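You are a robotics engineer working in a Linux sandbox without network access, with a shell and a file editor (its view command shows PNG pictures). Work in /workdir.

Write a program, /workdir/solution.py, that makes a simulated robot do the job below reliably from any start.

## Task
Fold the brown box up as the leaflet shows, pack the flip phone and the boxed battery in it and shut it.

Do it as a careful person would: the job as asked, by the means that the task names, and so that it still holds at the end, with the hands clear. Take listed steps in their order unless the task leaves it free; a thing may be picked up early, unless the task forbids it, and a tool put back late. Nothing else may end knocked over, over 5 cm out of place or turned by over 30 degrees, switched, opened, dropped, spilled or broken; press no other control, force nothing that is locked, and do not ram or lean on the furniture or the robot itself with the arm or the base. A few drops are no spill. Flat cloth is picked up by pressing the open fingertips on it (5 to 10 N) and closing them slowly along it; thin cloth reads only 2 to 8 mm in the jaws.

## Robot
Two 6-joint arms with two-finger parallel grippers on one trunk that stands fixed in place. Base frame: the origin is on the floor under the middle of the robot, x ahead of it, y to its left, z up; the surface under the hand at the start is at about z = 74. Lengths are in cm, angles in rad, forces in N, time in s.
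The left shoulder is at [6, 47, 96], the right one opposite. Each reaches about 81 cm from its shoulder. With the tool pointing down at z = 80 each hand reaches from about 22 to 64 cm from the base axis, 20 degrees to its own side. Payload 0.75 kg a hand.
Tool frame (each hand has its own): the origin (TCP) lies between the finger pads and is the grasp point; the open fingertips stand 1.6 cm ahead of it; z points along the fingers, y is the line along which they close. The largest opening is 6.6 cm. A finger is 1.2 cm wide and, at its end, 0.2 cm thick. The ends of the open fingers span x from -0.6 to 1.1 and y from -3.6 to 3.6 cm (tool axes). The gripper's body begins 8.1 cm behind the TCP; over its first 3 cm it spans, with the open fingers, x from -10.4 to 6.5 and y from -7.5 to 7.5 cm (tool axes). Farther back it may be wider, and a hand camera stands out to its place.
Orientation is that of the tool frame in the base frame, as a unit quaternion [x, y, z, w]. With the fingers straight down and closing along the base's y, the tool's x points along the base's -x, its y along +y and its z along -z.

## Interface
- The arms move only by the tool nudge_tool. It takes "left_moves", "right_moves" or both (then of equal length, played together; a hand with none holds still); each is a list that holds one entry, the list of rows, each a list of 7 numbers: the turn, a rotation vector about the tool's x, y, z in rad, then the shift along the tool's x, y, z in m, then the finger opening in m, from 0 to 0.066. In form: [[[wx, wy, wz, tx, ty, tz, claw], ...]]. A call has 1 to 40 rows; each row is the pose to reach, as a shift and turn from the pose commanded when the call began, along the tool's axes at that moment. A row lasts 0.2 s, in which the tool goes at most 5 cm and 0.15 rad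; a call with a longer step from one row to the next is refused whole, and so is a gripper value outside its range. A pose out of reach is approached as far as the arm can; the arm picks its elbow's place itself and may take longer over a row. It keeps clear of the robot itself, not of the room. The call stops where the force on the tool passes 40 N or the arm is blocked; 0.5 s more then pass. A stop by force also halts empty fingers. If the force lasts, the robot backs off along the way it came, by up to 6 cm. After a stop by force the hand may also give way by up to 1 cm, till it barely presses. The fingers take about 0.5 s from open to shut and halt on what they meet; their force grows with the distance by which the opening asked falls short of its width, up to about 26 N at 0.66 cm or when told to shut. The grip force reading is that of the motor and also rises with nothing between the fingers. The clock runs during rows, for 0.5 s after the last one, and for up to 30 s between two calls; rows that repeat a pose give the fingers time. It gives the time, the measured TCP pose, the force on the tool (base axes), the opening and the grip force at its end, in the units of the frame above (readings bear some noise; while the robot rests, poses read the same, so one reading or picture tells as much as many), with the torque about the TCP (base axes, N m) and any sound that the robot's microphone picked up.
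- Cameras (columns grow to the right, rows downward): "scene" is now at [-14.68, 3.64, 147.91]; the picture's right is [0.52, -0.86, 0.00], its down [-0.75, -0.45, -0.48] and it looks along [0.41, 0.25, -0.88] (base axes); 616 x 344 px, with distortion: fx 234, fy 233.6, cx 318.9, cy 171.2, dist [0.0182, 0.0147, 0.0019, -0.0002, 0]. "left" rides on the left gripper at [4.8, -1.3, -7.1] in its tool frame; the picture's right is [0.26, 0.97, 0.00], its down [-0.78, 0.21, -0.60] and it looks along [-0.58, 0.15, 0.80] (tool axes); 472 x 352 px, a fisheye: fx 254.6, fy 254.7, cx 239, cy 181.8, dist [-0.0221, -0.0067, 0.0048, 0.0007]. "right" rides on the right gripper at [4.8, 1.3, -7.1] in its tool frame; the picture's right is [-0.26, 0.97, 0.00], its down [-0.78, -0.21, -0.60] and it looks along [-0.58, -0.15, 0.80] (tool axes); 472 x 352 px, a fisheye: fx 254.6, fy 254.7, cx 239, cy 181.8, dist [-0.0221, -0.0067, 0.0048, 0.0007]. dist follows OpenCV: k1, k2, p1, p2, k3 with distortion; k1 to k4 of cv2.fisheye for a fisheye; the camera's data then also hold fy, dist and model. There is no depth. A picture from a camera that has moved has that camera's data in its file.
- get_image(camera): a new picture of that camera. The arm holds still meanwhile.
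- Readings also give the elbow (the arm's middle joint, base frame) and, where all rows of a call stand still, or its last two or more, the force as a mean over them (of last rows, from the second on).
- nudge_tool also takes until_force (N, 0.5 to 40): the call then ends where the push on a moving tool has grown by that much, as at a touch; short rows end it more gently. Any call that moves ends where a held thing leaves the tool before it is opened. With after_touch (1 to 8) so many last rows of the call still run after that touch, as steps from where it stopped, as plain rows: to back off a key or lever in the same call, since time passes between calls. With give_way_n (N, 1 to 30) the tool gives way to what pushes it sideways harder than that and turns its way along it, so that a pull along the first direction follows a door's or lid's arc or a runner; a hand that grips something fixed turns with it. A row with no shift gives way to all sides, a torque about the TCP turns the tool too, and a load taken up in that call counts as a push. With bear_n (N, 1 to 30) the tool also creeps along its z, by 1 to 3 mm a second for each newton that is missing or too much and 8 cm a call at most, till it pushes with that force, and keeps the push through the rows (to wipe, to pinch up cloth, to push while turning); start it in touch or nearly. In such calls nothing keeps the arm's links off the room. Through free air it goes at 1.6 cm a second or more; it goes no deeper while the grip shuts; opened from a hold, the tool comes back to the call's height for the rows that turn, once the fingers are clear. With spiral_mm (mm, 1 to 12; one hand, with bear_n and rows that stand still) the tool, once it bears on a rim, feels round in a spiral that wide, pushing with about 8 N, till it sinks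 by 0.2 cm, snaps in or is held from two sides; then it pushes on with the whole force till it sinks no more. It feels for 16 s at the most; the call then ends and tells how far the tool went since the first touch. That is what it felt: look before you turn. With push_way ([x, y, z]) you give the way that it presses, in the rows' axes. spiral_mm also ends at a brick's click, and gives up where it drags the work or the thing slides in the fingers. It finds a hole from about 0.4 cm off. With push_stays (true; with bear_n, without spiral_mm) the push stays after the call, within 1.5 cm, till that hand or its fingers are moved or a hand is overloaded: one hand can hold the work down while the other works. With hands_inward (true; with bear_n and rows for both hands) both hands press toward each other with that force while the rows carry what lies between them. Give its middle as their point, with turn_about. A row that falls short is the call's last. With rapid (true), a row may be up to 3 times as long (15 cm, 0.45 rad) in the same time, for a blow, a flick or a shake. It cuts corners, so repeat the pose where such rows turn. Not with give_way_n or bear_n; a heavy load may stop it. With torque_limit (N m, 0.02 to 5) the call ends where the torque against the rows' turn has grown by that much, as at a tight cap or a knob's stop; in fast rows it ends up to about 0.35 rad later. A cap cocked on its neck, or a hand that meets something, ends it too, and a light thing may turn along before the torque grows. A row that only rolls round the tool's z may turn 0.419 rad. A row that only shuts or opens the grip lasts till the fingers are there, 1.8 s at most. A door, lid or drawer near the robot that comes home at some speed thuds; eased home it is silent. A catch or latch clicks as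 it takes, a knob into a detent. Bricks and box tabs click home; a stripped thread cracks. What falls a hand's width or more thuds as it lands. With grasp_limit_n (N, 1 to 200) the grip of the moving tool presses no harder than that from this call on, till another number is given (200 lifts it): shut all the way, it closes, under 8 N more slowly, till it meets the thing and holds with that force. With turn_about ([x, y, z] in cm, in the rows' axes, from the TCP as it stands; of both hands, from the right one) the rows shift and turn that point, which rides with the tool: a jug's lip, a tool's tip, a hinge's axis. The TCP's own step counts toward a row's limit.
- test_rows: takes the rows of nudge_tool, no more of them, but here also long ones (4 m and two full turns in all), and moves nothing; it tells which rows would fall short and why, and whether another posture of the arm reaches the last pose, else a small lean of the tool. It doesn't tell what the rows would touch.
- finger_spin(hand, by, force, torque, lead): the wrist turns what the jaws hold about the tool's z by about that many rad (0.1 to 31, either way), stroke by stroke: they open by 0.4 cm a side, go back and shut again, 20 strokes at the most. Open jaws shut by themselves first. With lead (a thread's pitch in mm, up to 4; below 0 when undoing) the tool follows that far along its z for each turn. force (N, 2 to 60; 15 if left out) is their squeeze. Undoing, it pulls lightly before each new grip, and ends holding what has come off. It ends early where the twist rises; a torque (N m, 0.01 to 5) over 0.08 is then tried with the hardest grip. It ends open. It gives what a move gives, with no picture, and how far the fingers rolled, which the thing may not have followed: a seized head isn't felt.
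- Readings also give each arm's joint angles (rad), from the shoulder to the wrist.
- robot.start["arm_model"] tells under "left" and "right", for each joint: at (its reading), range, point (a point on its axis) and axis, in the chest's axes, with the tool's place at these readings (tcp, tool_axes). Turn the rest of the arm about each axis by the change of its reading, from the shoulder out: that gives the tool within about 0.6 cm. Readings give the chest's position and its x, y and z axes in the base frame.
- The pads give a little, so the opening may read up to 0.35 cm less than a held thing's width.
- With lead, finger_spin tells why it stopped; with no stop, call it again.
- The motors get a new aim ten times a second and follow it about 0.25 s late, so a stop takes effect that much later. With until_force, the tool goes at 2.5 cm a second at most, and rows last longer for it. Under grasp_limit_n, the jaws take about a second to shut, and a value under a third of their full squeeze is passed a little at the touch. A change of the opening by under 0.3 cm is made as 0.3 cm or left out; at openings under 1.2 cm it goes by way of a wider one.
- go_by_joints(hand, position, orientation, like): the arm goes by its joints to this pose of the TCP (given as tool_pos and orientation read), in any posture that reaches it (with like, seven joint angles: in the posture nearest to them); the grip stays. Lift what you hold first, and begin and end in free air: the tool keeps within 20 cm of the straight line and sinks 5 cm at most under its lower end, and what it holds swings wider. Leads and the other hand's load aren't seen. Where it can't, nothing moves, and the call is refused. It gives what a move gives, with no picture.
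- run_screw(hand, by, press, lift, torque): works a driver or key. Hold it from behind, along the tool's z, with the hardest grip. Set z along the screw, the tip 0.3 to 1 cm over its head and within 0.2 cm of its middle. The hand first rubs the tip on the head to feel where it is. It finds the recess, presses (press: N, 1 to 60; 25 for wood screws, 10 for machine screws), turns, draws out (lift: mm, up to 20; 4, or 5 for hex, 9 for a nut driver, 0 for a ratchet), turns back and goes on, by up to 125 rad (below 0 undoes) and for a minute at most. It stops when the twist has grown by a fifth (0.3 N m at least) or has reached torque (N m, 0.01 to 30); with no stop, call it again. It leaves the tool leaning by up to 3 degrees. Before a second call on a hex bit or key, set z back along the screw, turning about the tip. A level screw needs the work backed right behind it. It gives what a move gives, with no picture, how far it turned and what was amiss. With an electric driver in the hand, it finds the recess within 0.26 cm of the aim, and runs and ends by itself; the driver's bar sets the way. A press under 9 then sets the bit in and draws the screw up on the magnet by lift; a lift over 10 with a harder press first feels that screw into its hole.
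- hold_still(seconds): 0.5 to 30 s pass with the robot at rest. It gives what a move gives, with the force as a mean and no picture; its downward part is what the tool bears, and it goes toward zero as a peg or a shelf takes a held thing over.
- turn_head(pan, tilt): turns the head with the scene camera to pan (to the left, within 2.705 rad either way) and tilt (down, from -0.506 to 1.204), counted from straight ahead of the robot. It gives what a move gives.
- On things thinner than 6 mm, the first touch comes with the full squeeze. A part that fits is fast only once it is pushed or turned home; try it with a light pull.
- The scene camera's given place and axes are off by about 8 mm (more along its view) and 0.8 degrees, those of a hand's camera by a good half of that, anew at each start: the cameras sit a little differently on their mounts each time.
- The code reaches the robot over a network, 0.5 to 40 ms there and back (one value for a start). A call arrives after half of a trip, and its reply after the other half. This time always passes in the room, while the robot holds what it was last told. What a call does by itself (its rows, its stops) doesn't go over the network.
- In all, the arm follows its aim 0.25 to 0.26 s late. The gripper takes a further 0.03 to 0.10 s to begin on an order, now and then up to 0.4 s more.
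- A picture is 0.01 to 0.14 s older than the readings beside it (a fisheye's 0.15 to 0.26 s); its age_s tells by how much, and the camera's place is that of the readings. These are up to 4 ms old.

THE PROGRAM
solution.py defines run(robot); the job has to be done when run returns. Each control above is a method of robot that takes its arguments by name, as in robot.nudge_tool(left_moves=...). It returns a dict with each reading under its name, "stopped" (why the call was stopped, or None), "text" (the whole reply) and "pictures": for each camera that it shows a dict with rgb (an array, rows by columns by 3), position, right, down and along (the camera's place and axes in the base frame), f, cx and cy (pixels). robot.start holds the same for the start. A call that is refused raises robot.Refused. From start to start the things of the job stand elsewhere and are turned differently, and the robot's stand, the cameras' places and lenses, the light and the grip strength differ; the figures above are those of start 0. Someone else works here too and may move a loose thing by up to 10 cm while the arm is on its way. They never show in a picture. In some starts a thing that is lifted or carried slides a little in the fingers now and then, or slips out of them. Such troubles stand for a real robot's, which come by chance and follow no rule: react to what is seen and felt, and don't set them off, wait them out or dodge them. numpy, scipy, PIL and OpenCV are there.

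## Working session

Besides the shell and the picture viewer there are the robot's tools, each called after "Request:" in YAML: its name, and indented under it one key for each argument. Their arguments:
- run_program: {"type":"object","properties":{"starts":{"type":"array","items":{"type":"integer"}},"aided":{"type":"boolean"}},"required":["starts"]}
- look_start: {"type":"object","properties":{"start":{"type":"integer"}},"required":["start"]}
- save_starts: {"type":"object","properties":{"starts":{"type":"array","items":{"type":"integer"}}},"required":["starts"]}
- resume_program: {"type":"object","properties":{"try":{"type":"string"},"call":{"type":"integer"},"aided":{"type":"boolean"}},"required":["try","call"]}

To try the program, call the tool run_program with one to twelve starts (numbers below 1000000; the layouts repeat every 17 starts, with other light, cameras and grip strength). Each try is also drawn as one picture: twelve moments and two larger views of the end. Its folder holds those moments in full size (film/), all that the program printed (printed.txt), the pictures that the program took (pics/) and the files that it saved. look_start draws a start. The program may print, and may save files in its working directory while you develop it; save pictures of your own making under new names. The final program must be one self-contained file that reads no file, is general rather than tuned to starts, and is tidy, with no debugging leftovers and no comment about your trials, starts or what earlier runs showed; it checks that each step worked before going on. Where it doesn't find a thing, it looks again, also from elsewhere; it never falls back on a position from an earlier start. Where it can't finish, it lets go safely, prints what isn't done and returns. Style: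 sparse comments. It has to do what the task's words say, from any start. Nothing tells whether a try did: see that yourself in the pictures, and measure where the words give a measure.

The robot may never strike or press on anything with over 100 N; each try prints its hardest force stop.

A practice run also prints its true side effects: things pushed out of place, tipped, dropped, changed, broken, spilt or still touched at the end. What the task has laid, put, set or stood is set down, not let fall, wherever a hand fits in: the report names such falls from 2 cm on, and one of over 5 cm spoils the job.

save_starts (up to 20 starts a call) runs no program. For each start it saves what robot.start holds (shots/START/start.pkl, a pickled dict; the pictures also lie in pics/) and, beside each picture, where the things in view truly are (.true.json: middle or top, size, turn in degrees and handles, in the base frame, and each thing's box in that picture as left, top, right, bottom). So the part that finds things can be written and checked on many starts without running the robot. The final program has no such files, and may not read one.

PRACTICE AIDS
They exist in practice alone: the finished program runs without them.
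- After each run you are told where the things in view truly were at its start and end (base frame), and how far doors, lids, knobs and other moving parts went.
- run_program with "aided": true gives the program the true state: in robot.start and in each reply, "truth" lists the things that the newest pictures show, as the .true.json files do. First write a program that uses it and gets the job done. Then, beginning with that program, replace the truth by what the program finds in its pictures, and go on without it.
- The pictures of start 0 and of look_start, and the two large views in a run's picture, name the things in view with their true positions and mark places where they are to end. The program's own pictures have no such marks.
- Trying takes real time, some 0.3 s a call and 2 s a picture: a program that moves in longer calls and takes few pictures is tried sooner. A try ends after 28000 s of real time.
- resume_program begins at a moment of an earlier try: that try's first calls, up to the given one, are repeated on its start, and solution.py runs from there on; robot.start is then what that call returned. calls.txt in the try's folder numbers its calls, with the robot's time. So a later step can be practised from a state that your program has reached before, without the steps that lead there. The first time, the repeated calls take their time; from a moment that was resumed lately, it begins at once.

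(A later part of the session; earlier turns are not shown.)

Request:
run_program:
  starts: [0]
  aided: true

```text
start 0: the program ran to its end; ended at 14 s after 14 calls; force stops 0; side effects: none; picture: runs/002_start0/film.png
truly, at the start (base frame, cm): brown box middle [35.6, 15.4, 74.1], turned -108.0 degrees; flip phone middle [43.4, 42.3, 74.9], turned -143.0 degrees; brown box inside top [35.8, 15.4, 74.3], turned -108.0 degrees; boxed battery middle [43.8, -9.8, 74.8], turned 30.0 degrees; brown box right side middle [32.1, 4.6, 74.1], turned to 0.0 degrees (shut 90.0, open 0.0); brown box right front ear middle [24.5, 7.1, 74.1], turned to -0.0 degrees (shut 90.0, open 0.0); brown box right back ear middle [39.5, 2.3, 74.1], turned to 0.0 degrees (shut 90.0, open 0.0); brown box front wall middle [28.2, 17.8, 74.1], turned to -0.0 degrees (shut 90.0, open 0.0); brown box wall top middle [25.8, 18.6, 74.1], turned to -0.0 degrees (shut 90.0, open 0.0); brown box inner wall middle [23.5, 19.3, 74.1], turned to -0.0 degrees (shut 90.0, open 0.0); brown box back wall middle [43.1, 13.0, 74.1], turned to -0.0 degrees (shut 90.0, open 0.0); brown box right lid wing middle [47.1, 0.9, 74.1], turned to 0.0 degrees (shut 90.0, open 0.0); brown box left front ear middle [31.5, 28.6, 74.1], turned to -0.0 degrees (shut 90.0, open 0.0); brown box lid middle [50.0, 10.7, 74.1], turned to -0.0 degrees (shut 90.0, open 0.0); brown box left side middle [39.1, 26.2, 74.1], turned to 0.0 degrees (shut 90.0, open 0.0); brown box left back ear middle [46.5, 23.8, 74.1], turned to 0.0 degrees (shut 90.0, open 0.0)
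truly, at the end (base frame, cm): brown box middle [35.6, 15.4, 74.1], turned -108.0 degrees; flip phone middle [43.4, 42.3, 74.9], turned -143.0 degrees; brown box inside top [35.8, 15.4, 74.3], turned -108.0 degrees; boxed battery middle [43.8, -9.8, 74.8], turned 30.0 degrees; red charging lead middle [29.0, -25.9, 74.2]; red small plug middle [42.1, -22.7, 74.4], turned -90.0 degrees; red large plug middle [42.1, -29.1, 74.4], turned -90.0 degrees; yellow charging lead middle [29.0, -38.7, 74.2]; yellow small plug middle [42.1, -35.5, 74.4], turned -90.0 degrees; brown box left front ear middle [31.5, 28.6, 74.1], turned to -0.0 degrees (shut 90.0, open 0.0); brown box left side middle [39.1, 26.2, 74.1], turned to 0.0 degrees (shut 90.0, open 0.0); yellow large plug middle [42.1, -41.9, 74.4], turned -90.0 degrees; brown box inner wall middle [23.5, 19.3, 74.1], turned to -0.0 degrees (shut 90.0, open 0.0); brown box left back ear middle [46.5, 23.8, 74.1], turned to 0.0 degrees (shut 90.0, open 0.0); brown box wall top middle [25.8, 18.6, 74.1], turned to -0.0 degrees (shut 90.0, open 0.0); brown box front wall middle [28.2, 17.8, 74.1], turned to -0.0 degrees (shut 90.0, open 0.0)
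truly, parts that move: brown box right side turns from 90 (shut) to 0 (open) degrees: 0 at the start, 0 to 0 on the way, 0 at the end; brown box right front ear turns from 90 (shut) to 0 (open) degrees: -0 at the start, -0 to -0 on the way, -0 at the end; brown box right back ear turns from 90 (shut) to 0 (open) degrees: 0 at the start, 0 to 0 on the way, 0 at the end; brown box front wall turns from 90 (shut) to 0 (open) degrees: -0 at the start, -0 to -0 on the way, -0 at the end; brown box wall top turns from 90 (shut) to 0 (open) degrees: -0 at the start, -0 to -0 on the way, -0 at the end; brown box inner wall turns from 90 (shut) to 0 (open) degrees: -0 at the start, -0 to -0 on the way, -0 at the end; brown box back wall turns from 90 (shut) to 0 (open) degrees: -0 at the start, -0 to -0 on the way, -0 at the end; brown box right lid wing turns from 90 (shut) to 0 (open) degrees: 0 at the start, 0 to 0 on the way, 0 at the end
3, 0.3], "yaw": -108.0, "tilt": 0, "foot_top_z": [74.0, 74.3]}, {"name": "flip phone", "centre": [43.4, 42.3, 74.9], "size": [10.2, 5.1, 1.8], "yaw": -143.0, "tilt": 0, "foot_top_z": [74.0, 75.8]}, {"name": "brown box inside", "top": [35.8, 15.4, 74.3], "size": [15.6, 7.6], "yaw": -108.0}, {"name": "boxed battery", "centre": [43.8, -9.8, 74.8], "size": [4.2, 7.0, 1.6], "yaw": 30.0, "tilt": 0, "foot_top_z": [74.0, 75.6]}, {"name": "red charging lead", "centre": [29.0, -25.9, 74.2], "corners": [[20.3, -23.4, 74.2], [20.4, -28.0, 74.2], [39.7, -29.1, 74.4], [39.9, -22.7, 74.4]], "top_z": 74.4}, {"name": "red small plug", "centre": [42.1, -22.7, 74.4], "size": [1.3, 0.8, 2.8], "yaw": -90.0, "tilt": 90, "foot_top_z": [74.0, 74.8]}, {"name": "red large plug", "centre": [42.1, -29.1, 74.4], "size": [1.7, 0.9, 3.3], "yaw": -90.0, "tilt": 90, "foot_top_z":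 [74.0, 74.9]}, {"name": "yellow charging lead", "centre": [29.0, -38.7, 74.2], "corners": [[20.3, -36.7, 74.2], [20.6, -41.3, 74.2], [39.7, -41.9, 74.4], [39.9, -35.5, 74.4]], "top_z": 74.4}, {"name": "yellow small plug", "centre": [42.1, -35.5, 74.4], "size": [1.3, 0.8, 2.8], "yaw": -90.0, "tilt": 90, "foot_top_z": [74.0, 74.8]}, {"name": "brown box left front ear", "centre": [31.5, 28.6, 74.1], "handles": [[29.2, 28.4, 74.1]], "moves": "turns", "axis": [0.31, 0.95, 0.0], "pivot": [34.1, 27.9, 74.1], "now": -0.0, "shut_open": [90.0, 0.0]}, {"name": "brown box left side", "centre": [39.1, 26.2, 74.1], "moves": "turns", "axis": [0.95, -0.31, 0.0], "pivot": [38.4, 24.1, 74.1], "now": 0.0, "shut_open": [90.0, 0.0]}, {"name": "yellow large plug", "centre": [42.1, -41.9, 74.4], "size": [1.7, 0.9, 3.3], "yaw": -90.0, "tilt": 90, "foot_top_z": [74.0, 74.9]}, {"name": "brown box inner wall", "centre": [23.5, 19.3, 74.1], "handles": [[22.2, 19.8, 74.1]], "moves": "turns", "axis": [0.31, 0.95, 0.0], "pivot": [25.5, 18.7, 74.1], "now": -0.0, "shut_open": [90.0, 0.0]}, {"name": "brown box left back ear", "centre": [46.5, 23.8, 74.1], "handles": [[47.9, 22.4, 74.1]], "moves": "turns", "axis": [-0.31, -0.95, 0.0], "pivot": [44.2, 24.6, 74.1], "now": 0.0, "shut_open": [90.0, 0.0]}, {"name": "brown box wall top", "centre": [25.8, 18.6, 74.1], "moves": "turns", "axis": [0.31, 0.95, 0.0], "pivot": [26.1, 18.5, 74.1], "now": -0.0, "shut_open": [90.0, 0.0]}, {"name": "brown box front wall", "centre": [28.2, 17.8, 74.1], "moves": "turns", "axis": [0.31, 0.95, 0.0], "pivot": [30.2, 17.2, 74.1], "now": -0.0, "shut_open": [90.0, 0.0]}]
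```

```bash
cd /workdir/runs/002_start0; ls -R . | head -60; cat calls.txt; cut -c1-400 printed.txt | head -70
```

```text
.:
calls.txt
film
film.png
pics
printed.txt
solution.py

./film:
00_0s.png
01_0s.png
02_6s.png
03_6s.png
04_6s.png
05_11s.png
06_11s.png
07_14s.png
08_14s.png
09_14s.png
10_14s.png
11_14s.png

./pics:
000_left.json
000_left.png
000_right.json
000_right.png
000_scene.json
000_scene.png
003_left.json
003_left.png
006_left.json
006_left.png
008_left.json
008_left.png
010_left.json
010_left.png
012_left.json
012_left.png
016_scene.json
016_scene.png
1 2.5 s nudge_tool
2 4.5 s nudge_tool
3 4.5 s get_image
4 5.8 s nudge_tool
5 5.8 s get_image
6 7.1 s nudge_tool
7 7.2 s get_image
8 8.9 s nudge_tool
9 8.9 s get_image
10 10.2 s nudge_tool
11 10.2 s get_image
12 11.4 s turn_head
13 14.2 s nudge_tool
14 14.2 s get_image
['Refused', '__class__', '__delattr__', '__dict__', '__dir__', '__doc__', '__eq__', '__firstlineno__', '__format__', '__ge__', '__getattr__', '__getattribute__', '__getstate__', '__gt__', '__hash__', '__init__', '__init_subclass__', '__le__', '__lt__', '__module__', '__ne__', '__new__', '__reduce__', '__reduce_ex__', '__repr__', '__setattr__', '__sizeof__', '__static_attributes__', '__str__', '__s
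go right [ 30 -25 100] err [-0.07  0.2  -0.14] [ 0.8  0.  -0. ] None [5.1, 5.9, 0.8] []
t: 2.5
left_tool_pos: [33.9, 37.3, 102.57]
left_orientation: [0.001, 1.0, 0.002, -0.01]
left_contact_force: [1.4, -1.2, 0.3]
left_ft_torque: [0.07, 0.06, 0.07]
left_gripper_width: 6.6
left_gripper_force: 0.1
left_joint angles: [0.333, -0.19, 0.0, 1.895, 0.003, 1.456, 0.33]
left_elbow: [6.2, 46.9, 126.61]
right_tool_pos: [29.93, -24.8, 99.86]
right_orientation: [-0.004, 1.0, -0.004, -0.005]
right_contact_force: [5.1, 5.9, 0.8]
right_ft_torque: [0.01, -0.08, -0.11]
right_gripper_width: 6.6
right_gripper_force: 0.1
right_joint angles: [0.747, -0.075, 0.0, 1.866, 0.0, 1.367, 0.74]
right_elbow: [8.7, -44.51, 126.4]
right joints allow a turn about the tool's z of: [2.269, -3.665]
chest position: [-0.0, -0.02, 95.99]
chest axes: [[1.0, 0.0, 0.0], [0.0, 1.0, 0.0], [0.0, 0.0, 1.0]]
head pan, tilt: [0.545, 1.068]
dict_keys(['stopped', 'text', 't', 'left_tool_pos', 'left_orientation', 'left_contact_force', 'left_ft_torque', 'left_gripper_width', 'left_gripper_force', 'left_joint angles', 'left_elbow', 'right_tool_pos', 'right_orientation', 'right_contact_force', 'right_ft_torque', 'right_gripper_width', 'right_gripper_force', 'right_joint angles', 'right_elbow', "right joints allow a turn about the tool's z
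[{"name": "brown box", "centre": [35.6, 15.4, 74.1], "size": [18.3, 11.3, 0.3], "yaw": -108.0, "tilt": 0, "foot_top_z": [74.0, 74.3]}, {"name": "flip phone", "centre": [43.4, 42.3, 74.9], "size": [10.2, 5.1, 1.8], "yaw": -143.0, "tilt": 0, "foot_top_z": [74.0, 75.8]}, {"name": "brown box inside", "t
go left [42 22 98] err [0.08 0.03 0.31] [-0.  -0.1  0.4] None [1.0, 0.0, 3.9] []
go left [50 24 92] err [-0.27  0.11  0.02] [0.3 0.2 0.2] None [-5.5, 2.9, 0.8] []
go left [50 14 92] err [-0.13  0.13 -0.06] [0.7 0.  0.3] None [-4.8, 5.5, 1.9] []
taken
go left [38 16 96] err [ 0.15  0.32 -1.03] [ 1.6  0.6 -0.3] None [0.4, -0.5, -3.5] []
go left [ 38  16 100] err [-0.06  0.12 -0.01] [ 0.3 -0.6 -0.3] None [-9.7, 6.5, -2.4] []
go left [ 30  45 100] err [ 0.22 -0.29 -0.02] [-0.5  0.3  0.2] None [5.3, -1.4, 1.2] []
[{"name": "brown box", "centre": [35.6, 15.4, 74.1], "size": [18.3, 11.3, 0.3], "yaw": -108.0, "tilt": 0, "foot_top_z": [74.0, 74.3]}, {"name": "flip phone", "centre": [43.4, 42.3, 74.9], "size": [10.2, 5.1, 1.8], "yaw": -143.0, "tilt": 0, "foot_top_z": [74.0, 75.8]}, {"name": "brown box inside", "top": [35.8, 15.4, 74.3], "size": [15.6, 7.6], "yaw": -108.0}, {"name": "boxed battery", "centre": [4
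```

View /workdir/runs/002_start0/film.png

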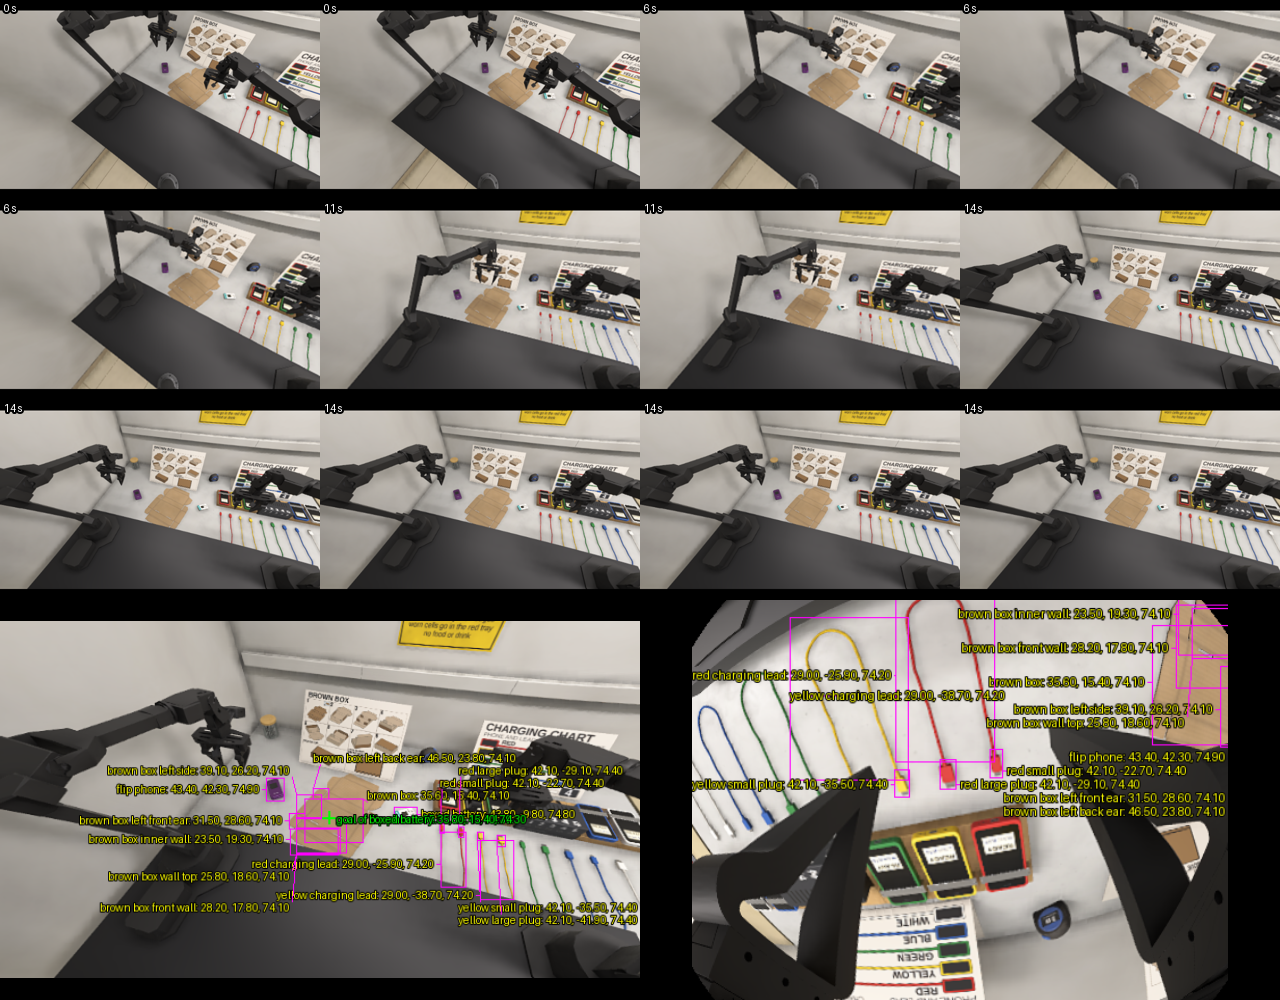

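```bash
cd /workdir/runs/002_start0/pics; python3 -c "
import cv2, numpy as np
ims=[cv2.rotate(cv2.imread(f'{n}_left.png'),cv2.ROTATE_180) for n in ['003','006','008','010','012']]
ims=[cv2.resize(i,None,fx=2,fy=2,interpolation=cv2.INTER_CUBIC) for i in ims]
cv2.imwrite('/tmp/a.png',np.vstack([np.hstack(ims[:2]),np.hstack([ims[2],ims[4]])]))
"
```

```text
(no output)
```

View /tmp/a.png

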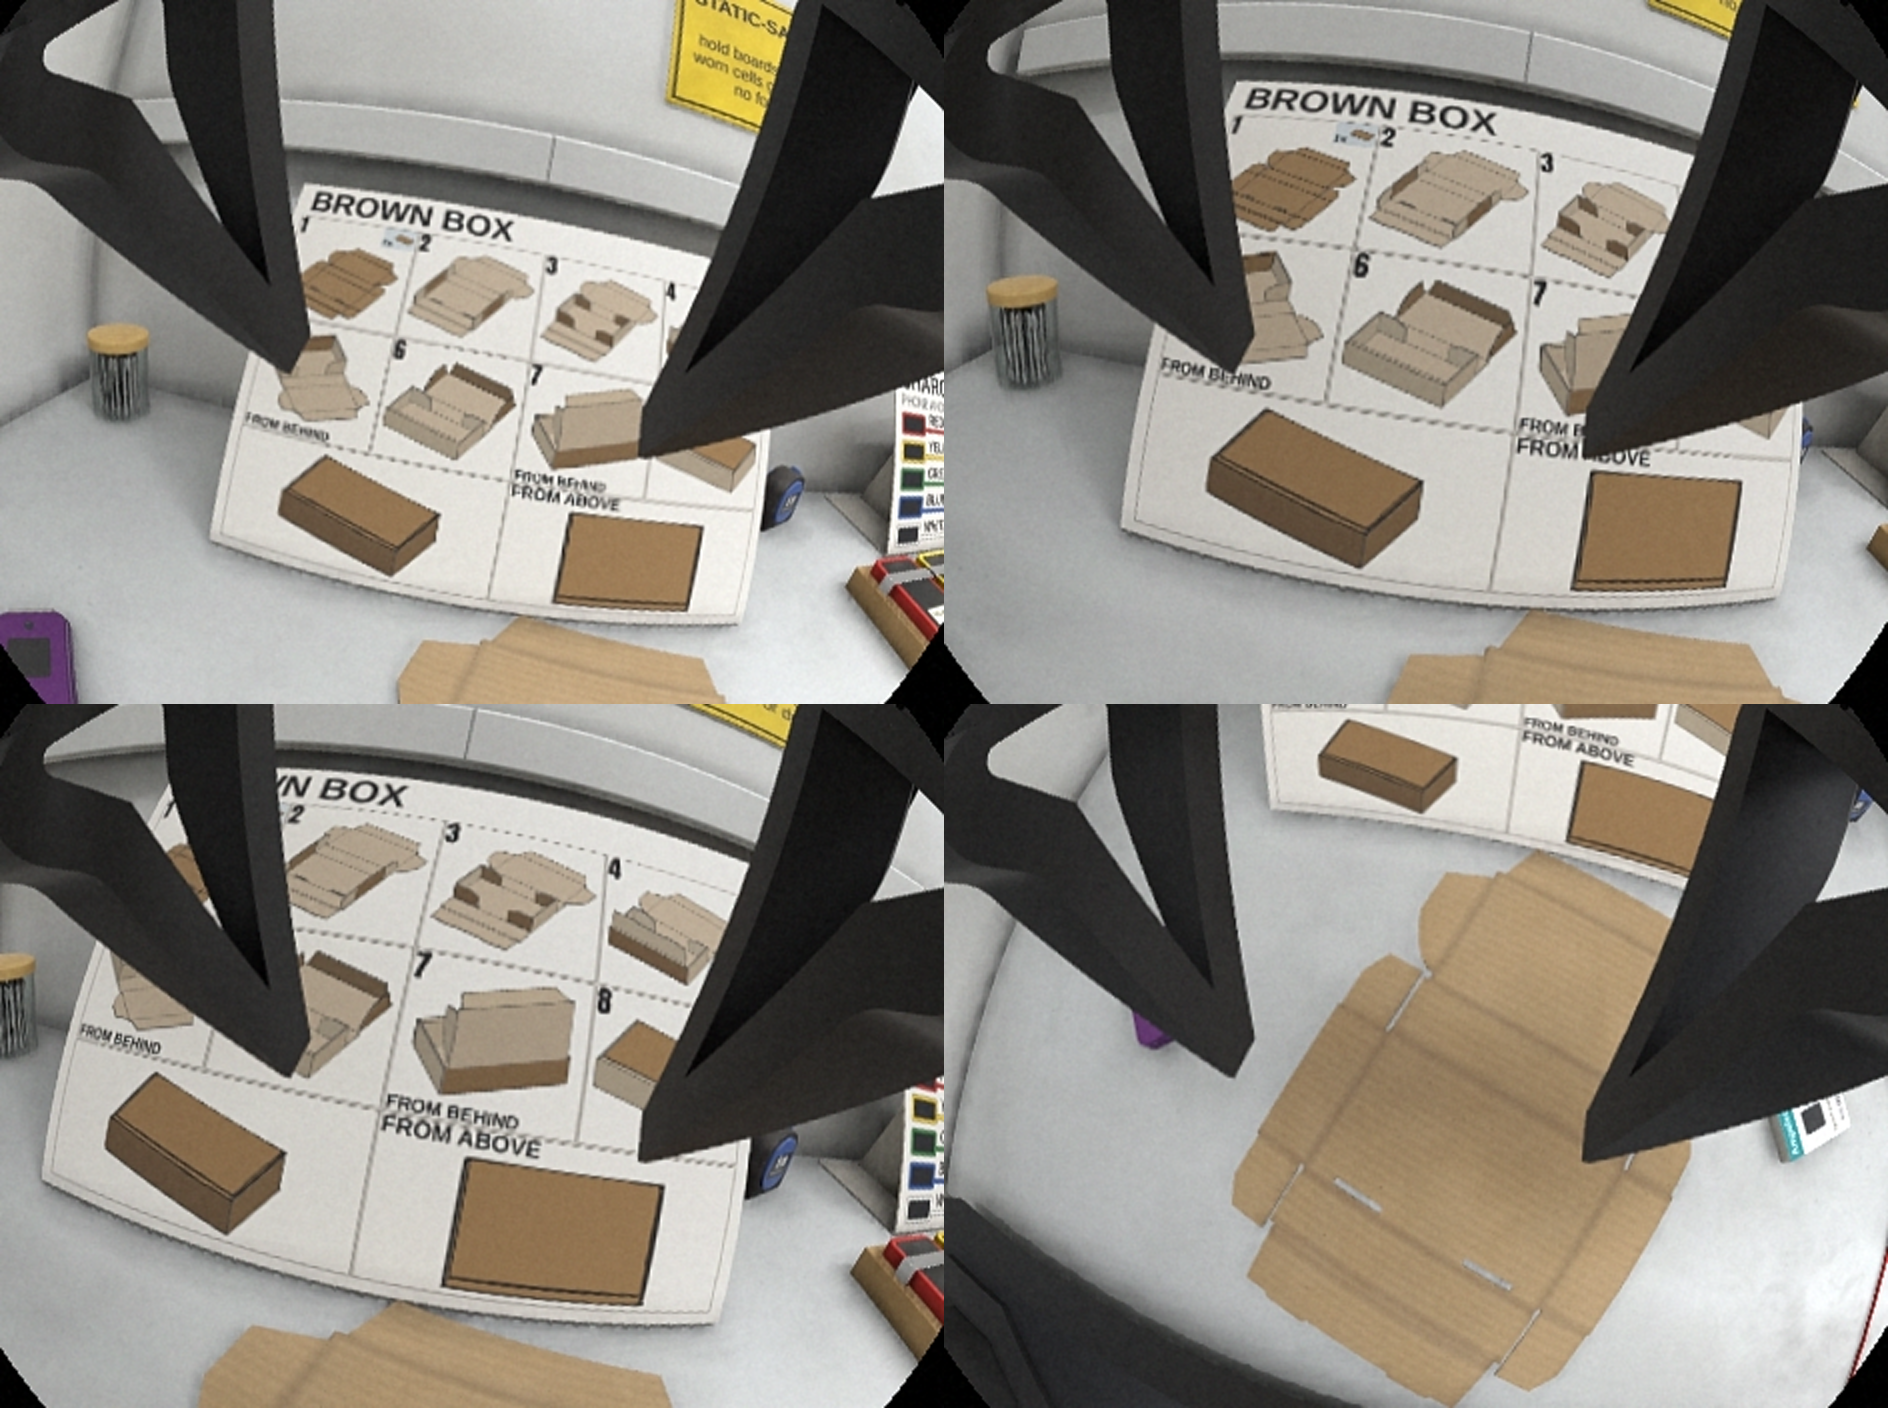

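```bash
cd /workdir; cat > dev/cam.py <<'E'
import numpy as np, cv2, json
from scipy.spatial.transform import Rotation as Rot
def load(path):
    c=json.load(open(path+'.json')); c['rgb']=cv2.imread(path+'.png')[:,:,::-1].copy(); return c
def camR(c):
    R=np.column_stack([c['right'],c['down'],c['along']]); u,_,vt=np.linalg.svd(R); return u@vt
def proj_cam(c,X):
    d=np.array(c['dist'])
    if c['model']=='fisheye':
        r=np.hypot(X[...,0],X[...,1])+1e-12; th=np.arctan2(r,X[...,2]); t2=th*th
        s=th*(1+t2*(d[0]+t2*(d[1]+t2*(d[2]+t2*d[3]))))/r
        x,y=X[...,0]*s,X[...,1]*s
    else:
        a,b=X[...,0]/X[...,2],X[...,1]/X[...,2]; r2=a*a+b*b; k=1+r2*(d[0]+r2*(d[1]+r2*d[4]))
        x=a*k+2*d[2]*a*b+d[3]*(r2+2*a*a); y=b*k+d[2]*(r2+2*b*b)+2*d[3]*a*b
    return np.stack([c['f']*x+c['cx'],c['fy']*y+c['cy']],-1)
def proj(c,P,R=None,p=None):
    R=camR(c) if R is None else R; p=np.array(c['position']) if p is None else p
    return proj_cam(c,(np.asarray(P,float)-p)@R)
def rays(c,uv):
    uv=np.asarray(uv,float).reshape(-1,1,2); K=np.array([[c['f'],0,c['cx']],[0,c['fy'],c['cy']],[0,0,1]])
    if c['model']=='fisheye': n=cv2.fisheye.undistortPoints(uv,K,np.array(c['dist'],float))
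    else: n=cv2.undistortPoints(uv,K,np.array(c['dist'],float))
    n=n.reshape(-1,2); v=np.column_stack([n,np.ones(len(n))]); return v/np.linalg.norm(v,axis=1)[:,None]
def boxframe(cx,cy,yaw):
    a=np.radians(yaw+90); return np.array([cx,cy,74.0]),np.array([[np.cos(a),-np.sin(a),0],[np.sin(a),np.cos(a),0],[0,0,1]])
def rectify(c,o,B,z=0.3,res=25,ur=(-17,27),vr=(-16,16),R=None,p=None):
    u=np.arange(ur[1],ur[0],-1/res); v=np.arange(vr[1],vr[0],-1/res)
    V,U=np.meshgrid(v,u); P=o+np.stack([U,V,np.full_like(U,z)],-1)@B.T
    m=proj(c,P,R,p).astype(np.float32)
    return cv2.remap(c['rgb'],m[...,0],m[...,1],cv2.INTER_CUBIC)
E
python3 - <<'E'
import sys; sys.path.insert(0,'/workdir/dev')
from cam import *
o,B=boxframe(35.6,15.4,-108)
ims=[]
for n in ['012_left','000_right','016_scene']:
    c=load('/workdir/runs/002_start0/pics/'+n)
    im=rectify(c,o,B,res=20)[:,:,::-1].copy()
    for u in range(-15,27,5): cv2.line(im,(0,int((27-u)*20)),(640,int((27-u)*20)),(255,0,0),1)
    for v in range(-15,16,5): cv2.line(im,(int((16-v)*20),0),(int((16-v)*20),900),(255,0,0),1)
    ims.append(im)
cv2.imwrite('/tmp/a.png',np.hstack(ims))
E
```

```text
(no output)
```

View /tmp/a.png

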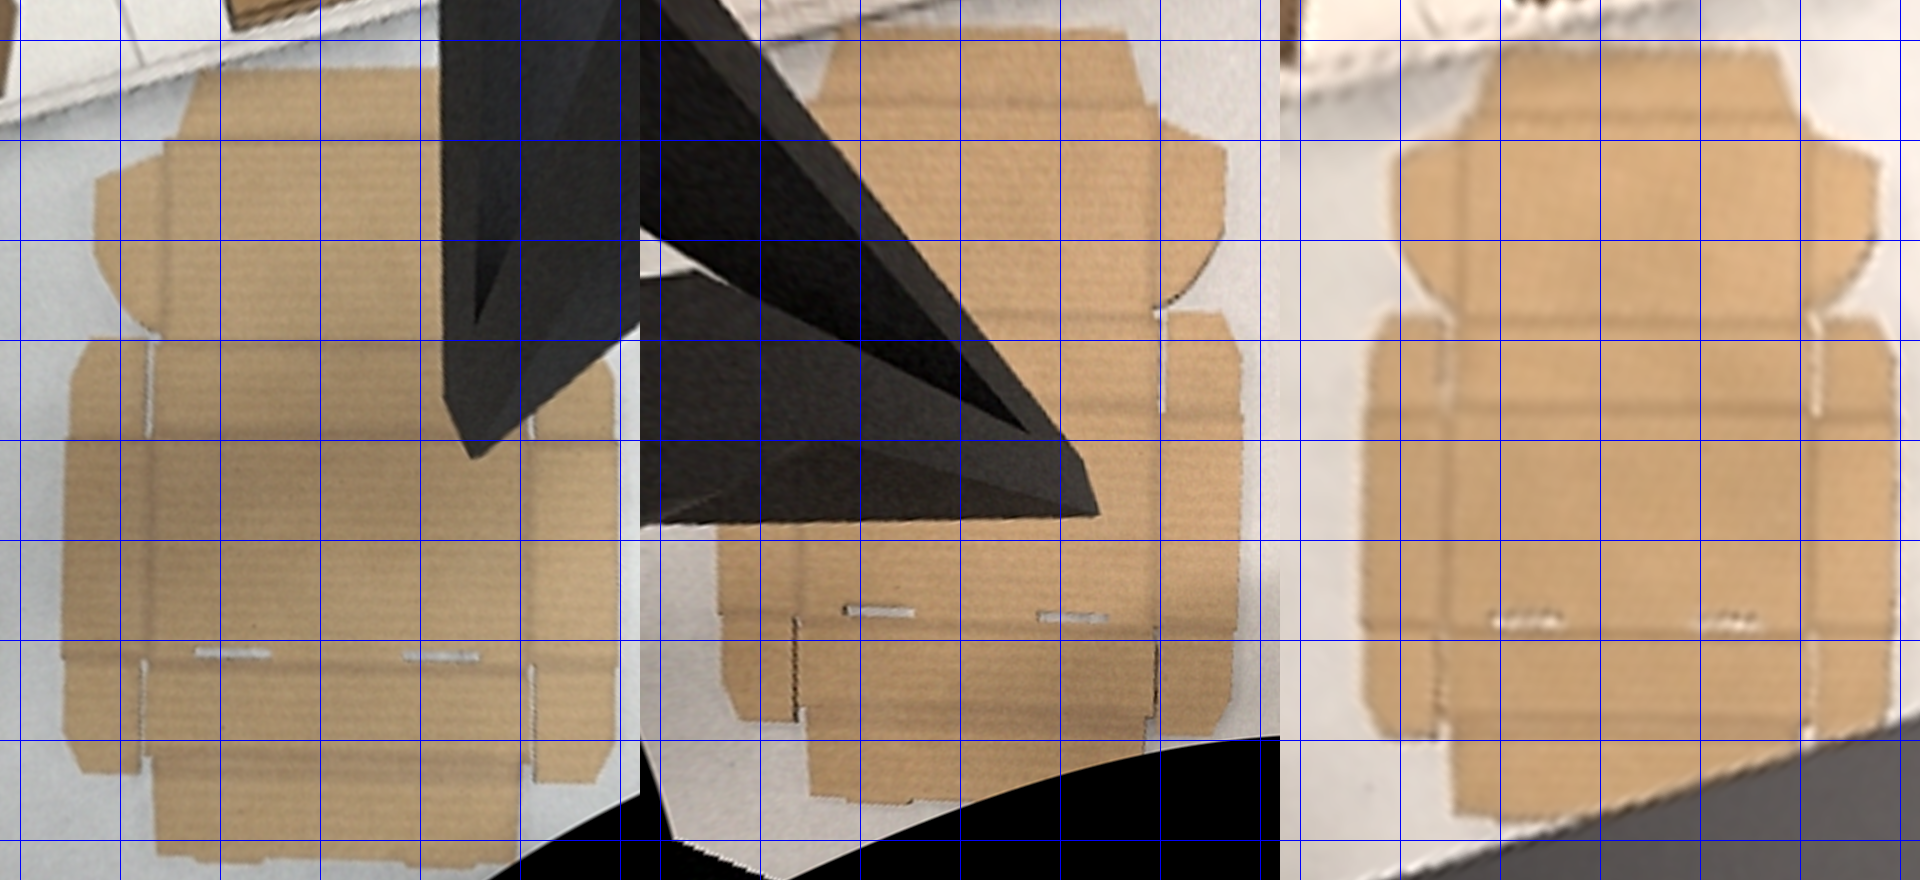

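```bash
cd /workdir; cat > dev/kin.py <<'E'
import numpy as np, pickle
from scipy.spatial.transform import Rotation as Rot
S=pickle.load(open('/workdir/shots/0/start.pkl','rb'))
J=[0,1,3,4,5,6]
def unit(v): v=np.array(v,float); return v/np.linalg.norm(v)
def frame(z,y):
    z=unit(z); y=np.array(y,float); y=unit(y-z*(y@z)); return np.column_stack([np.cross(y,z),y,z])
class Model:
    def __init__(s,side,S=S):
        m=S['arm_model'][side]; s.at=np.array(m['at'])[J]; s.rng=np.array(m['range'])[J]
        c=np.array(S['chest position'])
        s.pt=np.array(m['point'])[J]+c; s.ax=np.array([unit(m['axis'][j]) for j in J]); s.tcp=np.array(m['tcp'])+c
        u,_,vt=np.linalg.svd(np.array(m['tool_axes']).T); s.R=u@vt
    def fk(s,q):
        R=np.eye(3); t=np.zeros(3); P=[];A=[]
        for i in range(6):
            p=R@s.pt[i]+t; a=R@s.ax[i]; P.append(p);A.append(a)
            r=Rot.from_rotvec(a*(q[i]-s.at[i])).as_matrix(); R=r@R; t=r@(t-p)+p
        return R@s.tcp+t,R@s.R,np.array(P),np.array(A)
    def ik(s,p,R,q=None):
        q=s.at.copy() if q is None else q.copy()
        for it in range(200):
            pp,RR,P,A=s.fk(q); e=np.r_[p-pp,20*Rot.from_matrix(R@RR.T).as_rotvec()]
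            if np.linalg.norm(e)<1e-3: break
            Jm=np.vstack([np.cross(A,pp-P).T,20*A.T]); d=np.linalg.solve(Jm.T@Jm+np.eye(6)*1,Jm.T@e)
            q=np.clip(q+d*min(1,0.2/np.abs(d).max()),s.rng[:,0],s.rng[:,1])
        return q,np.linalg.norm(e)
if __name__=='__main__':
    np.set_printoptions(precision=3,suppress=True)
    for st in [0,1,5]:
      S=pickle.load(open(f'/workdir/shots/{st}/start.pkl','rb'))
      for side in ['left','right']:
        m=Model(side,S); p,R,P,A=m.fk(np.array([0,0,np.pi/2,0,0,0])); print(side,p,R.round(3).tolist(),P.round(2).tolist(),A.round(3).tolist(),sep='\n')
E
python3 dev/kin.py
```

```text
left
[ 61.927  46.978 125.993]
[[0.001, 0.0, 1.0], [-0.001, 1.0, -0.0], [-1.0, -0.001, 0.001]]
[[6.0, 46.98, 91.19], [6.0, 46.98, 95.99], [11.96, 46.99, 125.98], [31.96, 46.98, 125.99], [41.95, 46.98, 125.99], [52.43, 46.98, 125.99]]
[[0.0, 0.0, -1.0], [-0.0, 1.0, 0.0], [-0.0, 1.0, 0.0], [-1.0, -0.0, -0.0], [0.0, 1.0, -0.0], [-1.0, 0.0, -0.0]]
right
[ 61.931 -47.02  126.   ]
[[0.001, 0.0, 1.0], [0.001, 1.0, -0.0], [-1.0, 0.001, 0.001]]
[[6.0, -47.02, 91.18], [6.0, -47.02, 95.99], [11.96, -47.02, 125.99], [31.96, -47.02, 125.98], [41.95, -47.02, 125.99], [52.43, -47.02, 125.99]]
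[[0.0, 0.0, 1.0], [-0.0, 1.0, 0.0], [-0.0, 1.0, 0.0], [1.0, 0.0, -0.0], [-0.0, 1.0, -0.0], [1.0, -0.0, -0.0]]
left
[ 61.939  47.001 126.013]
[[0.001, 0.0, 1.0], [-0.001, 1.0, -0.0], [-1.0, -0.001, 0.001]]
[[6.01, 47.0, 91.2], [6.01, 47.0, 96.0], [11.96, 47.0, 126.0], [31.97, 47.0, 126.01], [41.97, 47.0, 126.0], [52.45, 47.0, 126.0]]
[[0.0, 0.0, -1.0], [0.0, 1.0, 0.0], [0.0, 1.0, 0.0], [-1.0, 0.0, 0.0], [0.0, 1.0, 0.0], [-1.0, 0.0, -0.0]]
right
[ 61.942 -47.007 126.013]
[[0.001, 0.0, 1.0], [0.001, 1.0, -0.0], [-1.0, 0.001, 0.001]]
[[6.01, -47.0, 91.19], [6.01, -47.0, 96.0], [11.96, -47.0, 125.99], [31.97, -47.0, 126.0], [41.97, -47.0, 126.0], [52.44, -47.0, 126.01]]
[[0.0, 0.0, 1.0], [-0.0, 1.0, 0.0], [-0.0, 1.0, -0.0], [1.0, 0.0, 0.0], [0.0, 1.0, -0.0], [1.0, -0.0, -0.0]]
left
[ 61.93   47.004 126.013]
[[0.001, -0.0, 1.0], [-0.001, 1.0, 0.0], [-1.0, -0.001, 0.001]]
[[6.0, 47.0, 91.2], [6.0, 47.0, 96.0], [11.96, 47.0, 126.0], [31.95, 47.01, 126.0], [41.96, 47.0, 126.0], [52.43, 47.0, 126.01]]
[[0.0, 0.0, -1.0], [-0.0, 1.0, 0.0], [-0.0, 1.0, 0.0], [-1.0, -0.0, -0.0], [-0.0, 1.0, 0.0], [-1.0, -0.0, -0.0]]
right
[ 61.924 -47.006 126.013]
[[0.001, -0.0, 1.0], [0.001, 1.0, 0.0], [-1.0, 0.001, 0.001]]
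[[6.0, -47.0, 91.19], [6.0, -47.0, 96.0], [11.95, -47.0, 126.0], [31.96, -47.0, 126.0], [41.95, -47.0, 126.0], [52.42, -47.0, 126.01]]
[[0.0, 0.0, 1.0], [-0.0, 1.0, 0.0], [-0.0, 1.0, 0.0], [1.0, 0.0, -0.0], [-0.0, 1.0, -0.0], [1.0, 0.0, -0.0]]
```

```bash
cd /workdir; cat > dev/base.py <<'E'
import numpy as np, cv2, json, pickle
from scipy.spatial.transform import Rotation as Rot
np.set_printoptions(precision=2,suppress=True,linewidth=200)
UP=np.array([0,0,1.0])
def unit(v): v=np.array(v,float); return v/np.linalg.norm(v)
def frame(z,y):
    z=unit(z); y=np.array(y,float); y=unit(y-z*(y@z)); return np.column_stack([np.cross(y,z),y,z])
def framex(z,x):
    z=unit(z); x=np.array(x,float); x=unit(x-z*(x@z)); return np.column_stack([x,np.cross(z,x),z])
def rot(w): return Rot.from_rotvec(w).as_matrix()
def logr(R): return Rot.from_matrix(R).as_rotvec()
LOG=[]
class Hand:
    def __init__(s,rig,side):
        s.rig=rig; s.side=side; s.sync(); s.g=min(6.6,max(0,rig.last[side+'_gripper_width']))
    def meas(s):
        r=s.rig.last; return np.array(r[s.side+'_tool_pos']),Rot.from_quat(r[s.side+'_orientation']).as_matrix()
    def sync(s): s.p,s.R=s.meas()
    def force(s): return np.array(s.rig.last[s.side+'_contact_force'])
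    def go(s,p=None,R=None,g=None,**kw): return s.rig.drive({s:[(p,R,g)]},**kw)
    def path(s,pts,**kw): return s.rig.drive({s:pts},**kw)
class Rig:
    def __init__(s,robot):
        s.robot=robot; s.last=robot.start; s.L=Hand(s,'left'); s.Rt=Hand(s,'right'); s.n=0
    def drive(s,paths,v=3.0,w=0.13,hold=0,quiet=False,**kw):
        seq={h:[] for h in paths}; cur={h:(h.p,h.R,h.g) for h in paths}
        for k in range(max(len(x) for x in paths.values())):
            n=1; tgt={}
            for h,pts in paths.items():
                t=pts[min(k,len(pts)-1)]; t=tuple(c if x is None else x for x,c in zip(t,cur[h])); t=(np.array(t[0],float),t[1],t[2]); tgt[h]=t
                n=max(n,int(np.ceil(np.linalg.norm(t[0]-cur[h][0])/v-1e-6)),int(np.ceil(np.linalg.norm(logr(cur[h][1].T@t[1]))/w-1e-6)))
            for h in paths:
                (p0,R0,g0),(p1,R1,g1)=cur[h],tgt[h]; d=logr(R0.T@R1)
                seq[h]+=[(p0+(p1-p0)*i/n,R0@rot(d*i/n),g1) for i in range(1,n+1)]; cur[h]=tgt[h]
        for h in seq: seq[h]+=[seq[h][-1]]*hold
        N=len(next(iter(seq.values())))
        for a in range(0,N,40):
            args={h.side+'_moves':[[[*map(float,logr(h.R.T@R)),*map(float,h.R.T@(p-h.p)/100),float(g)/100] for p,R,g in seq[h][a:a+40]]] for h in seq}
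            s.last=s.robot.nudge_tool(**args,**kw); s.n+=1
            for h in seq: h.p,h.R,h.g=seq[h][a:a+40][-1]
            if s.last['stopped']:
                for h in seq: h.sync()
                break
        if not quiet:
            for h in seq:
                m,Rm=h.meas(); t=cur[h]
                print(f'#{s.n}',h.side[0],t[0],'err',m-t[0],np.degrees(logr(Rm@t[1].T)).round(1),'F',h.force(),'g',s.last[h.side+'_gripper_width'],s.last['stopped'] or '', s.last.get('sound',''))
        return s.last
    def pic(s,cam,tag=''):
        r=s.robot.get_image(camera=cam); s.n+=1
        c=r['pictures'][cam]
        LOG.append(dict(cam=cam,tag=tag,pic=c,read={k:v for k,v in s.last.items() if k not in('pictures','text')},truth=r.get('truth')))
        if 'truth' in r: s.last=dict(s.last,truth=r['truth'])
        return c
    def head(s,pan,tilt): s.last=s.robot.turn_head(pan=pan,tilt=tilt); s.n+=1
    def wait(s,t): s.last=s.robot.hold_still(seconds=t); s.n+=1
    def dump(s): pickle.dump(LOG,open('log.pkl','wb'))
    def truth(s,tag=''):
        T=s.last.get('truth') or []
        o=[]
        for t in T:
            if t['name']=='brown box': o.insert(0,f"BOX {t['centre']} {t['yaw']} t{t['tilt']}")
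            elif 'now' in t and abs(t['now'])>0.5: o.append(f"{t['name'][10:]}={t['now']:.0f}")
        print('   T',tag,'; '.join(o))
def true_box(T):
    t=[x for x in T if x['name']=='brown box'][0]; a=np.radians(t['yaw']+90)
    return np.array([*t['centre'][:2],74.0]),rot(UP*a)
E
cat > dev/mk.sh <<'E'
#!/bin/bash
cd /workdir; cat "$@" > solution.py; python3 -m py_compile solution.py && rm -rf __pycache__
E
chmod +x dev/mk.sh
cat > dev/e2.py <<'E'
def camaim(side,target,az,el,dist,roll=0):
    # tool pose whose camera looks at target; az = heading of the tool, el = tool elevation
    h=np.array([np.cos(az),np.sin(az),0]); z=h*np.cos(el)-UP*np.sin(el)
    R=frame(z,np.cross(UP,h))@rot(UP*roll)
    s=1 if side=='left' else -1
    c=np.array([4.8,-1.3*s,-7.1]); a=unit([-0.40,0.1*s,0.9])
    return np.array(target)-R@a*dist-R@c,R
def run(robot):
    rig=Rig(robot); L,Rr=rig.L,rig.Rt
    o,B=true_box(robot.start['truth']); d=np.radians
    Rr.go([30,-25,100])
    for (u,v),az,el,dist,roll,g in [((3,0),-40,110,32,0,6.6),((-6,6),-40,110,17,0,6.6),((-6,-6),-40,110,17,0,6.6),((14,6),-40,105,17,0,6.6),((14,-6),-40,100,17,0,6.6),
            ((3,0),-50,70,25,0,6.6),((0,3),-100,50,22,0,0),((0,3),-100,50,22,1.57,6.6),((0,3),-100,50,22,-1.57,3.0),((0,0),-40,90,24,1.57,6.6),((0,0),-40,90,24,-1.57,0),((0,0),-40,90,24,0,6.6)]:
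        p,R=camaim('left',o+B@[u,v,0],d(az),d(el),dist,roll); L.go(p,R,g); rig.pic('left')
    L.go([30,40,100],frame([0,0,-1],[0,1,0]),6.6)
    for (u,v),az,el,dist,roll,g in [((0,-3),65,90,30,0,6.6),((0,-6),65,70,20,0,6.6),((0,-3),65,50,22,0,0),((0,-3),80,50,22,1.57,6.6),((0,-3),80,50,22,-1.57,3.0),((10,-6),55,60,22,0,6.6),((-5,-6),75,65,18,0,6.6)]:
        p,R=camaim('right',o+B@[u,v,0],d(az),d(el),dist,roll); Rr.go(p,R,g); rig.pic('right')
    # the hands look at each other
    Rr.go([36,-2,92],frame([0,1,-0.8],[-1,0,0]),6.6)
    L.go([36,22,92],frame([0,0,-1],[0,1,0]),6.6); rig.pic('right')
    L.go([36,22,92],frame([0,0,-1],[1,0,0]),6.6); rig.pic('right')
    L.go(g=0,hold=3); rig.pic('right')
    rig.dump()
E
dev/mk.sh dev/base.py dev/e2.py
```

```text
(no output)
```

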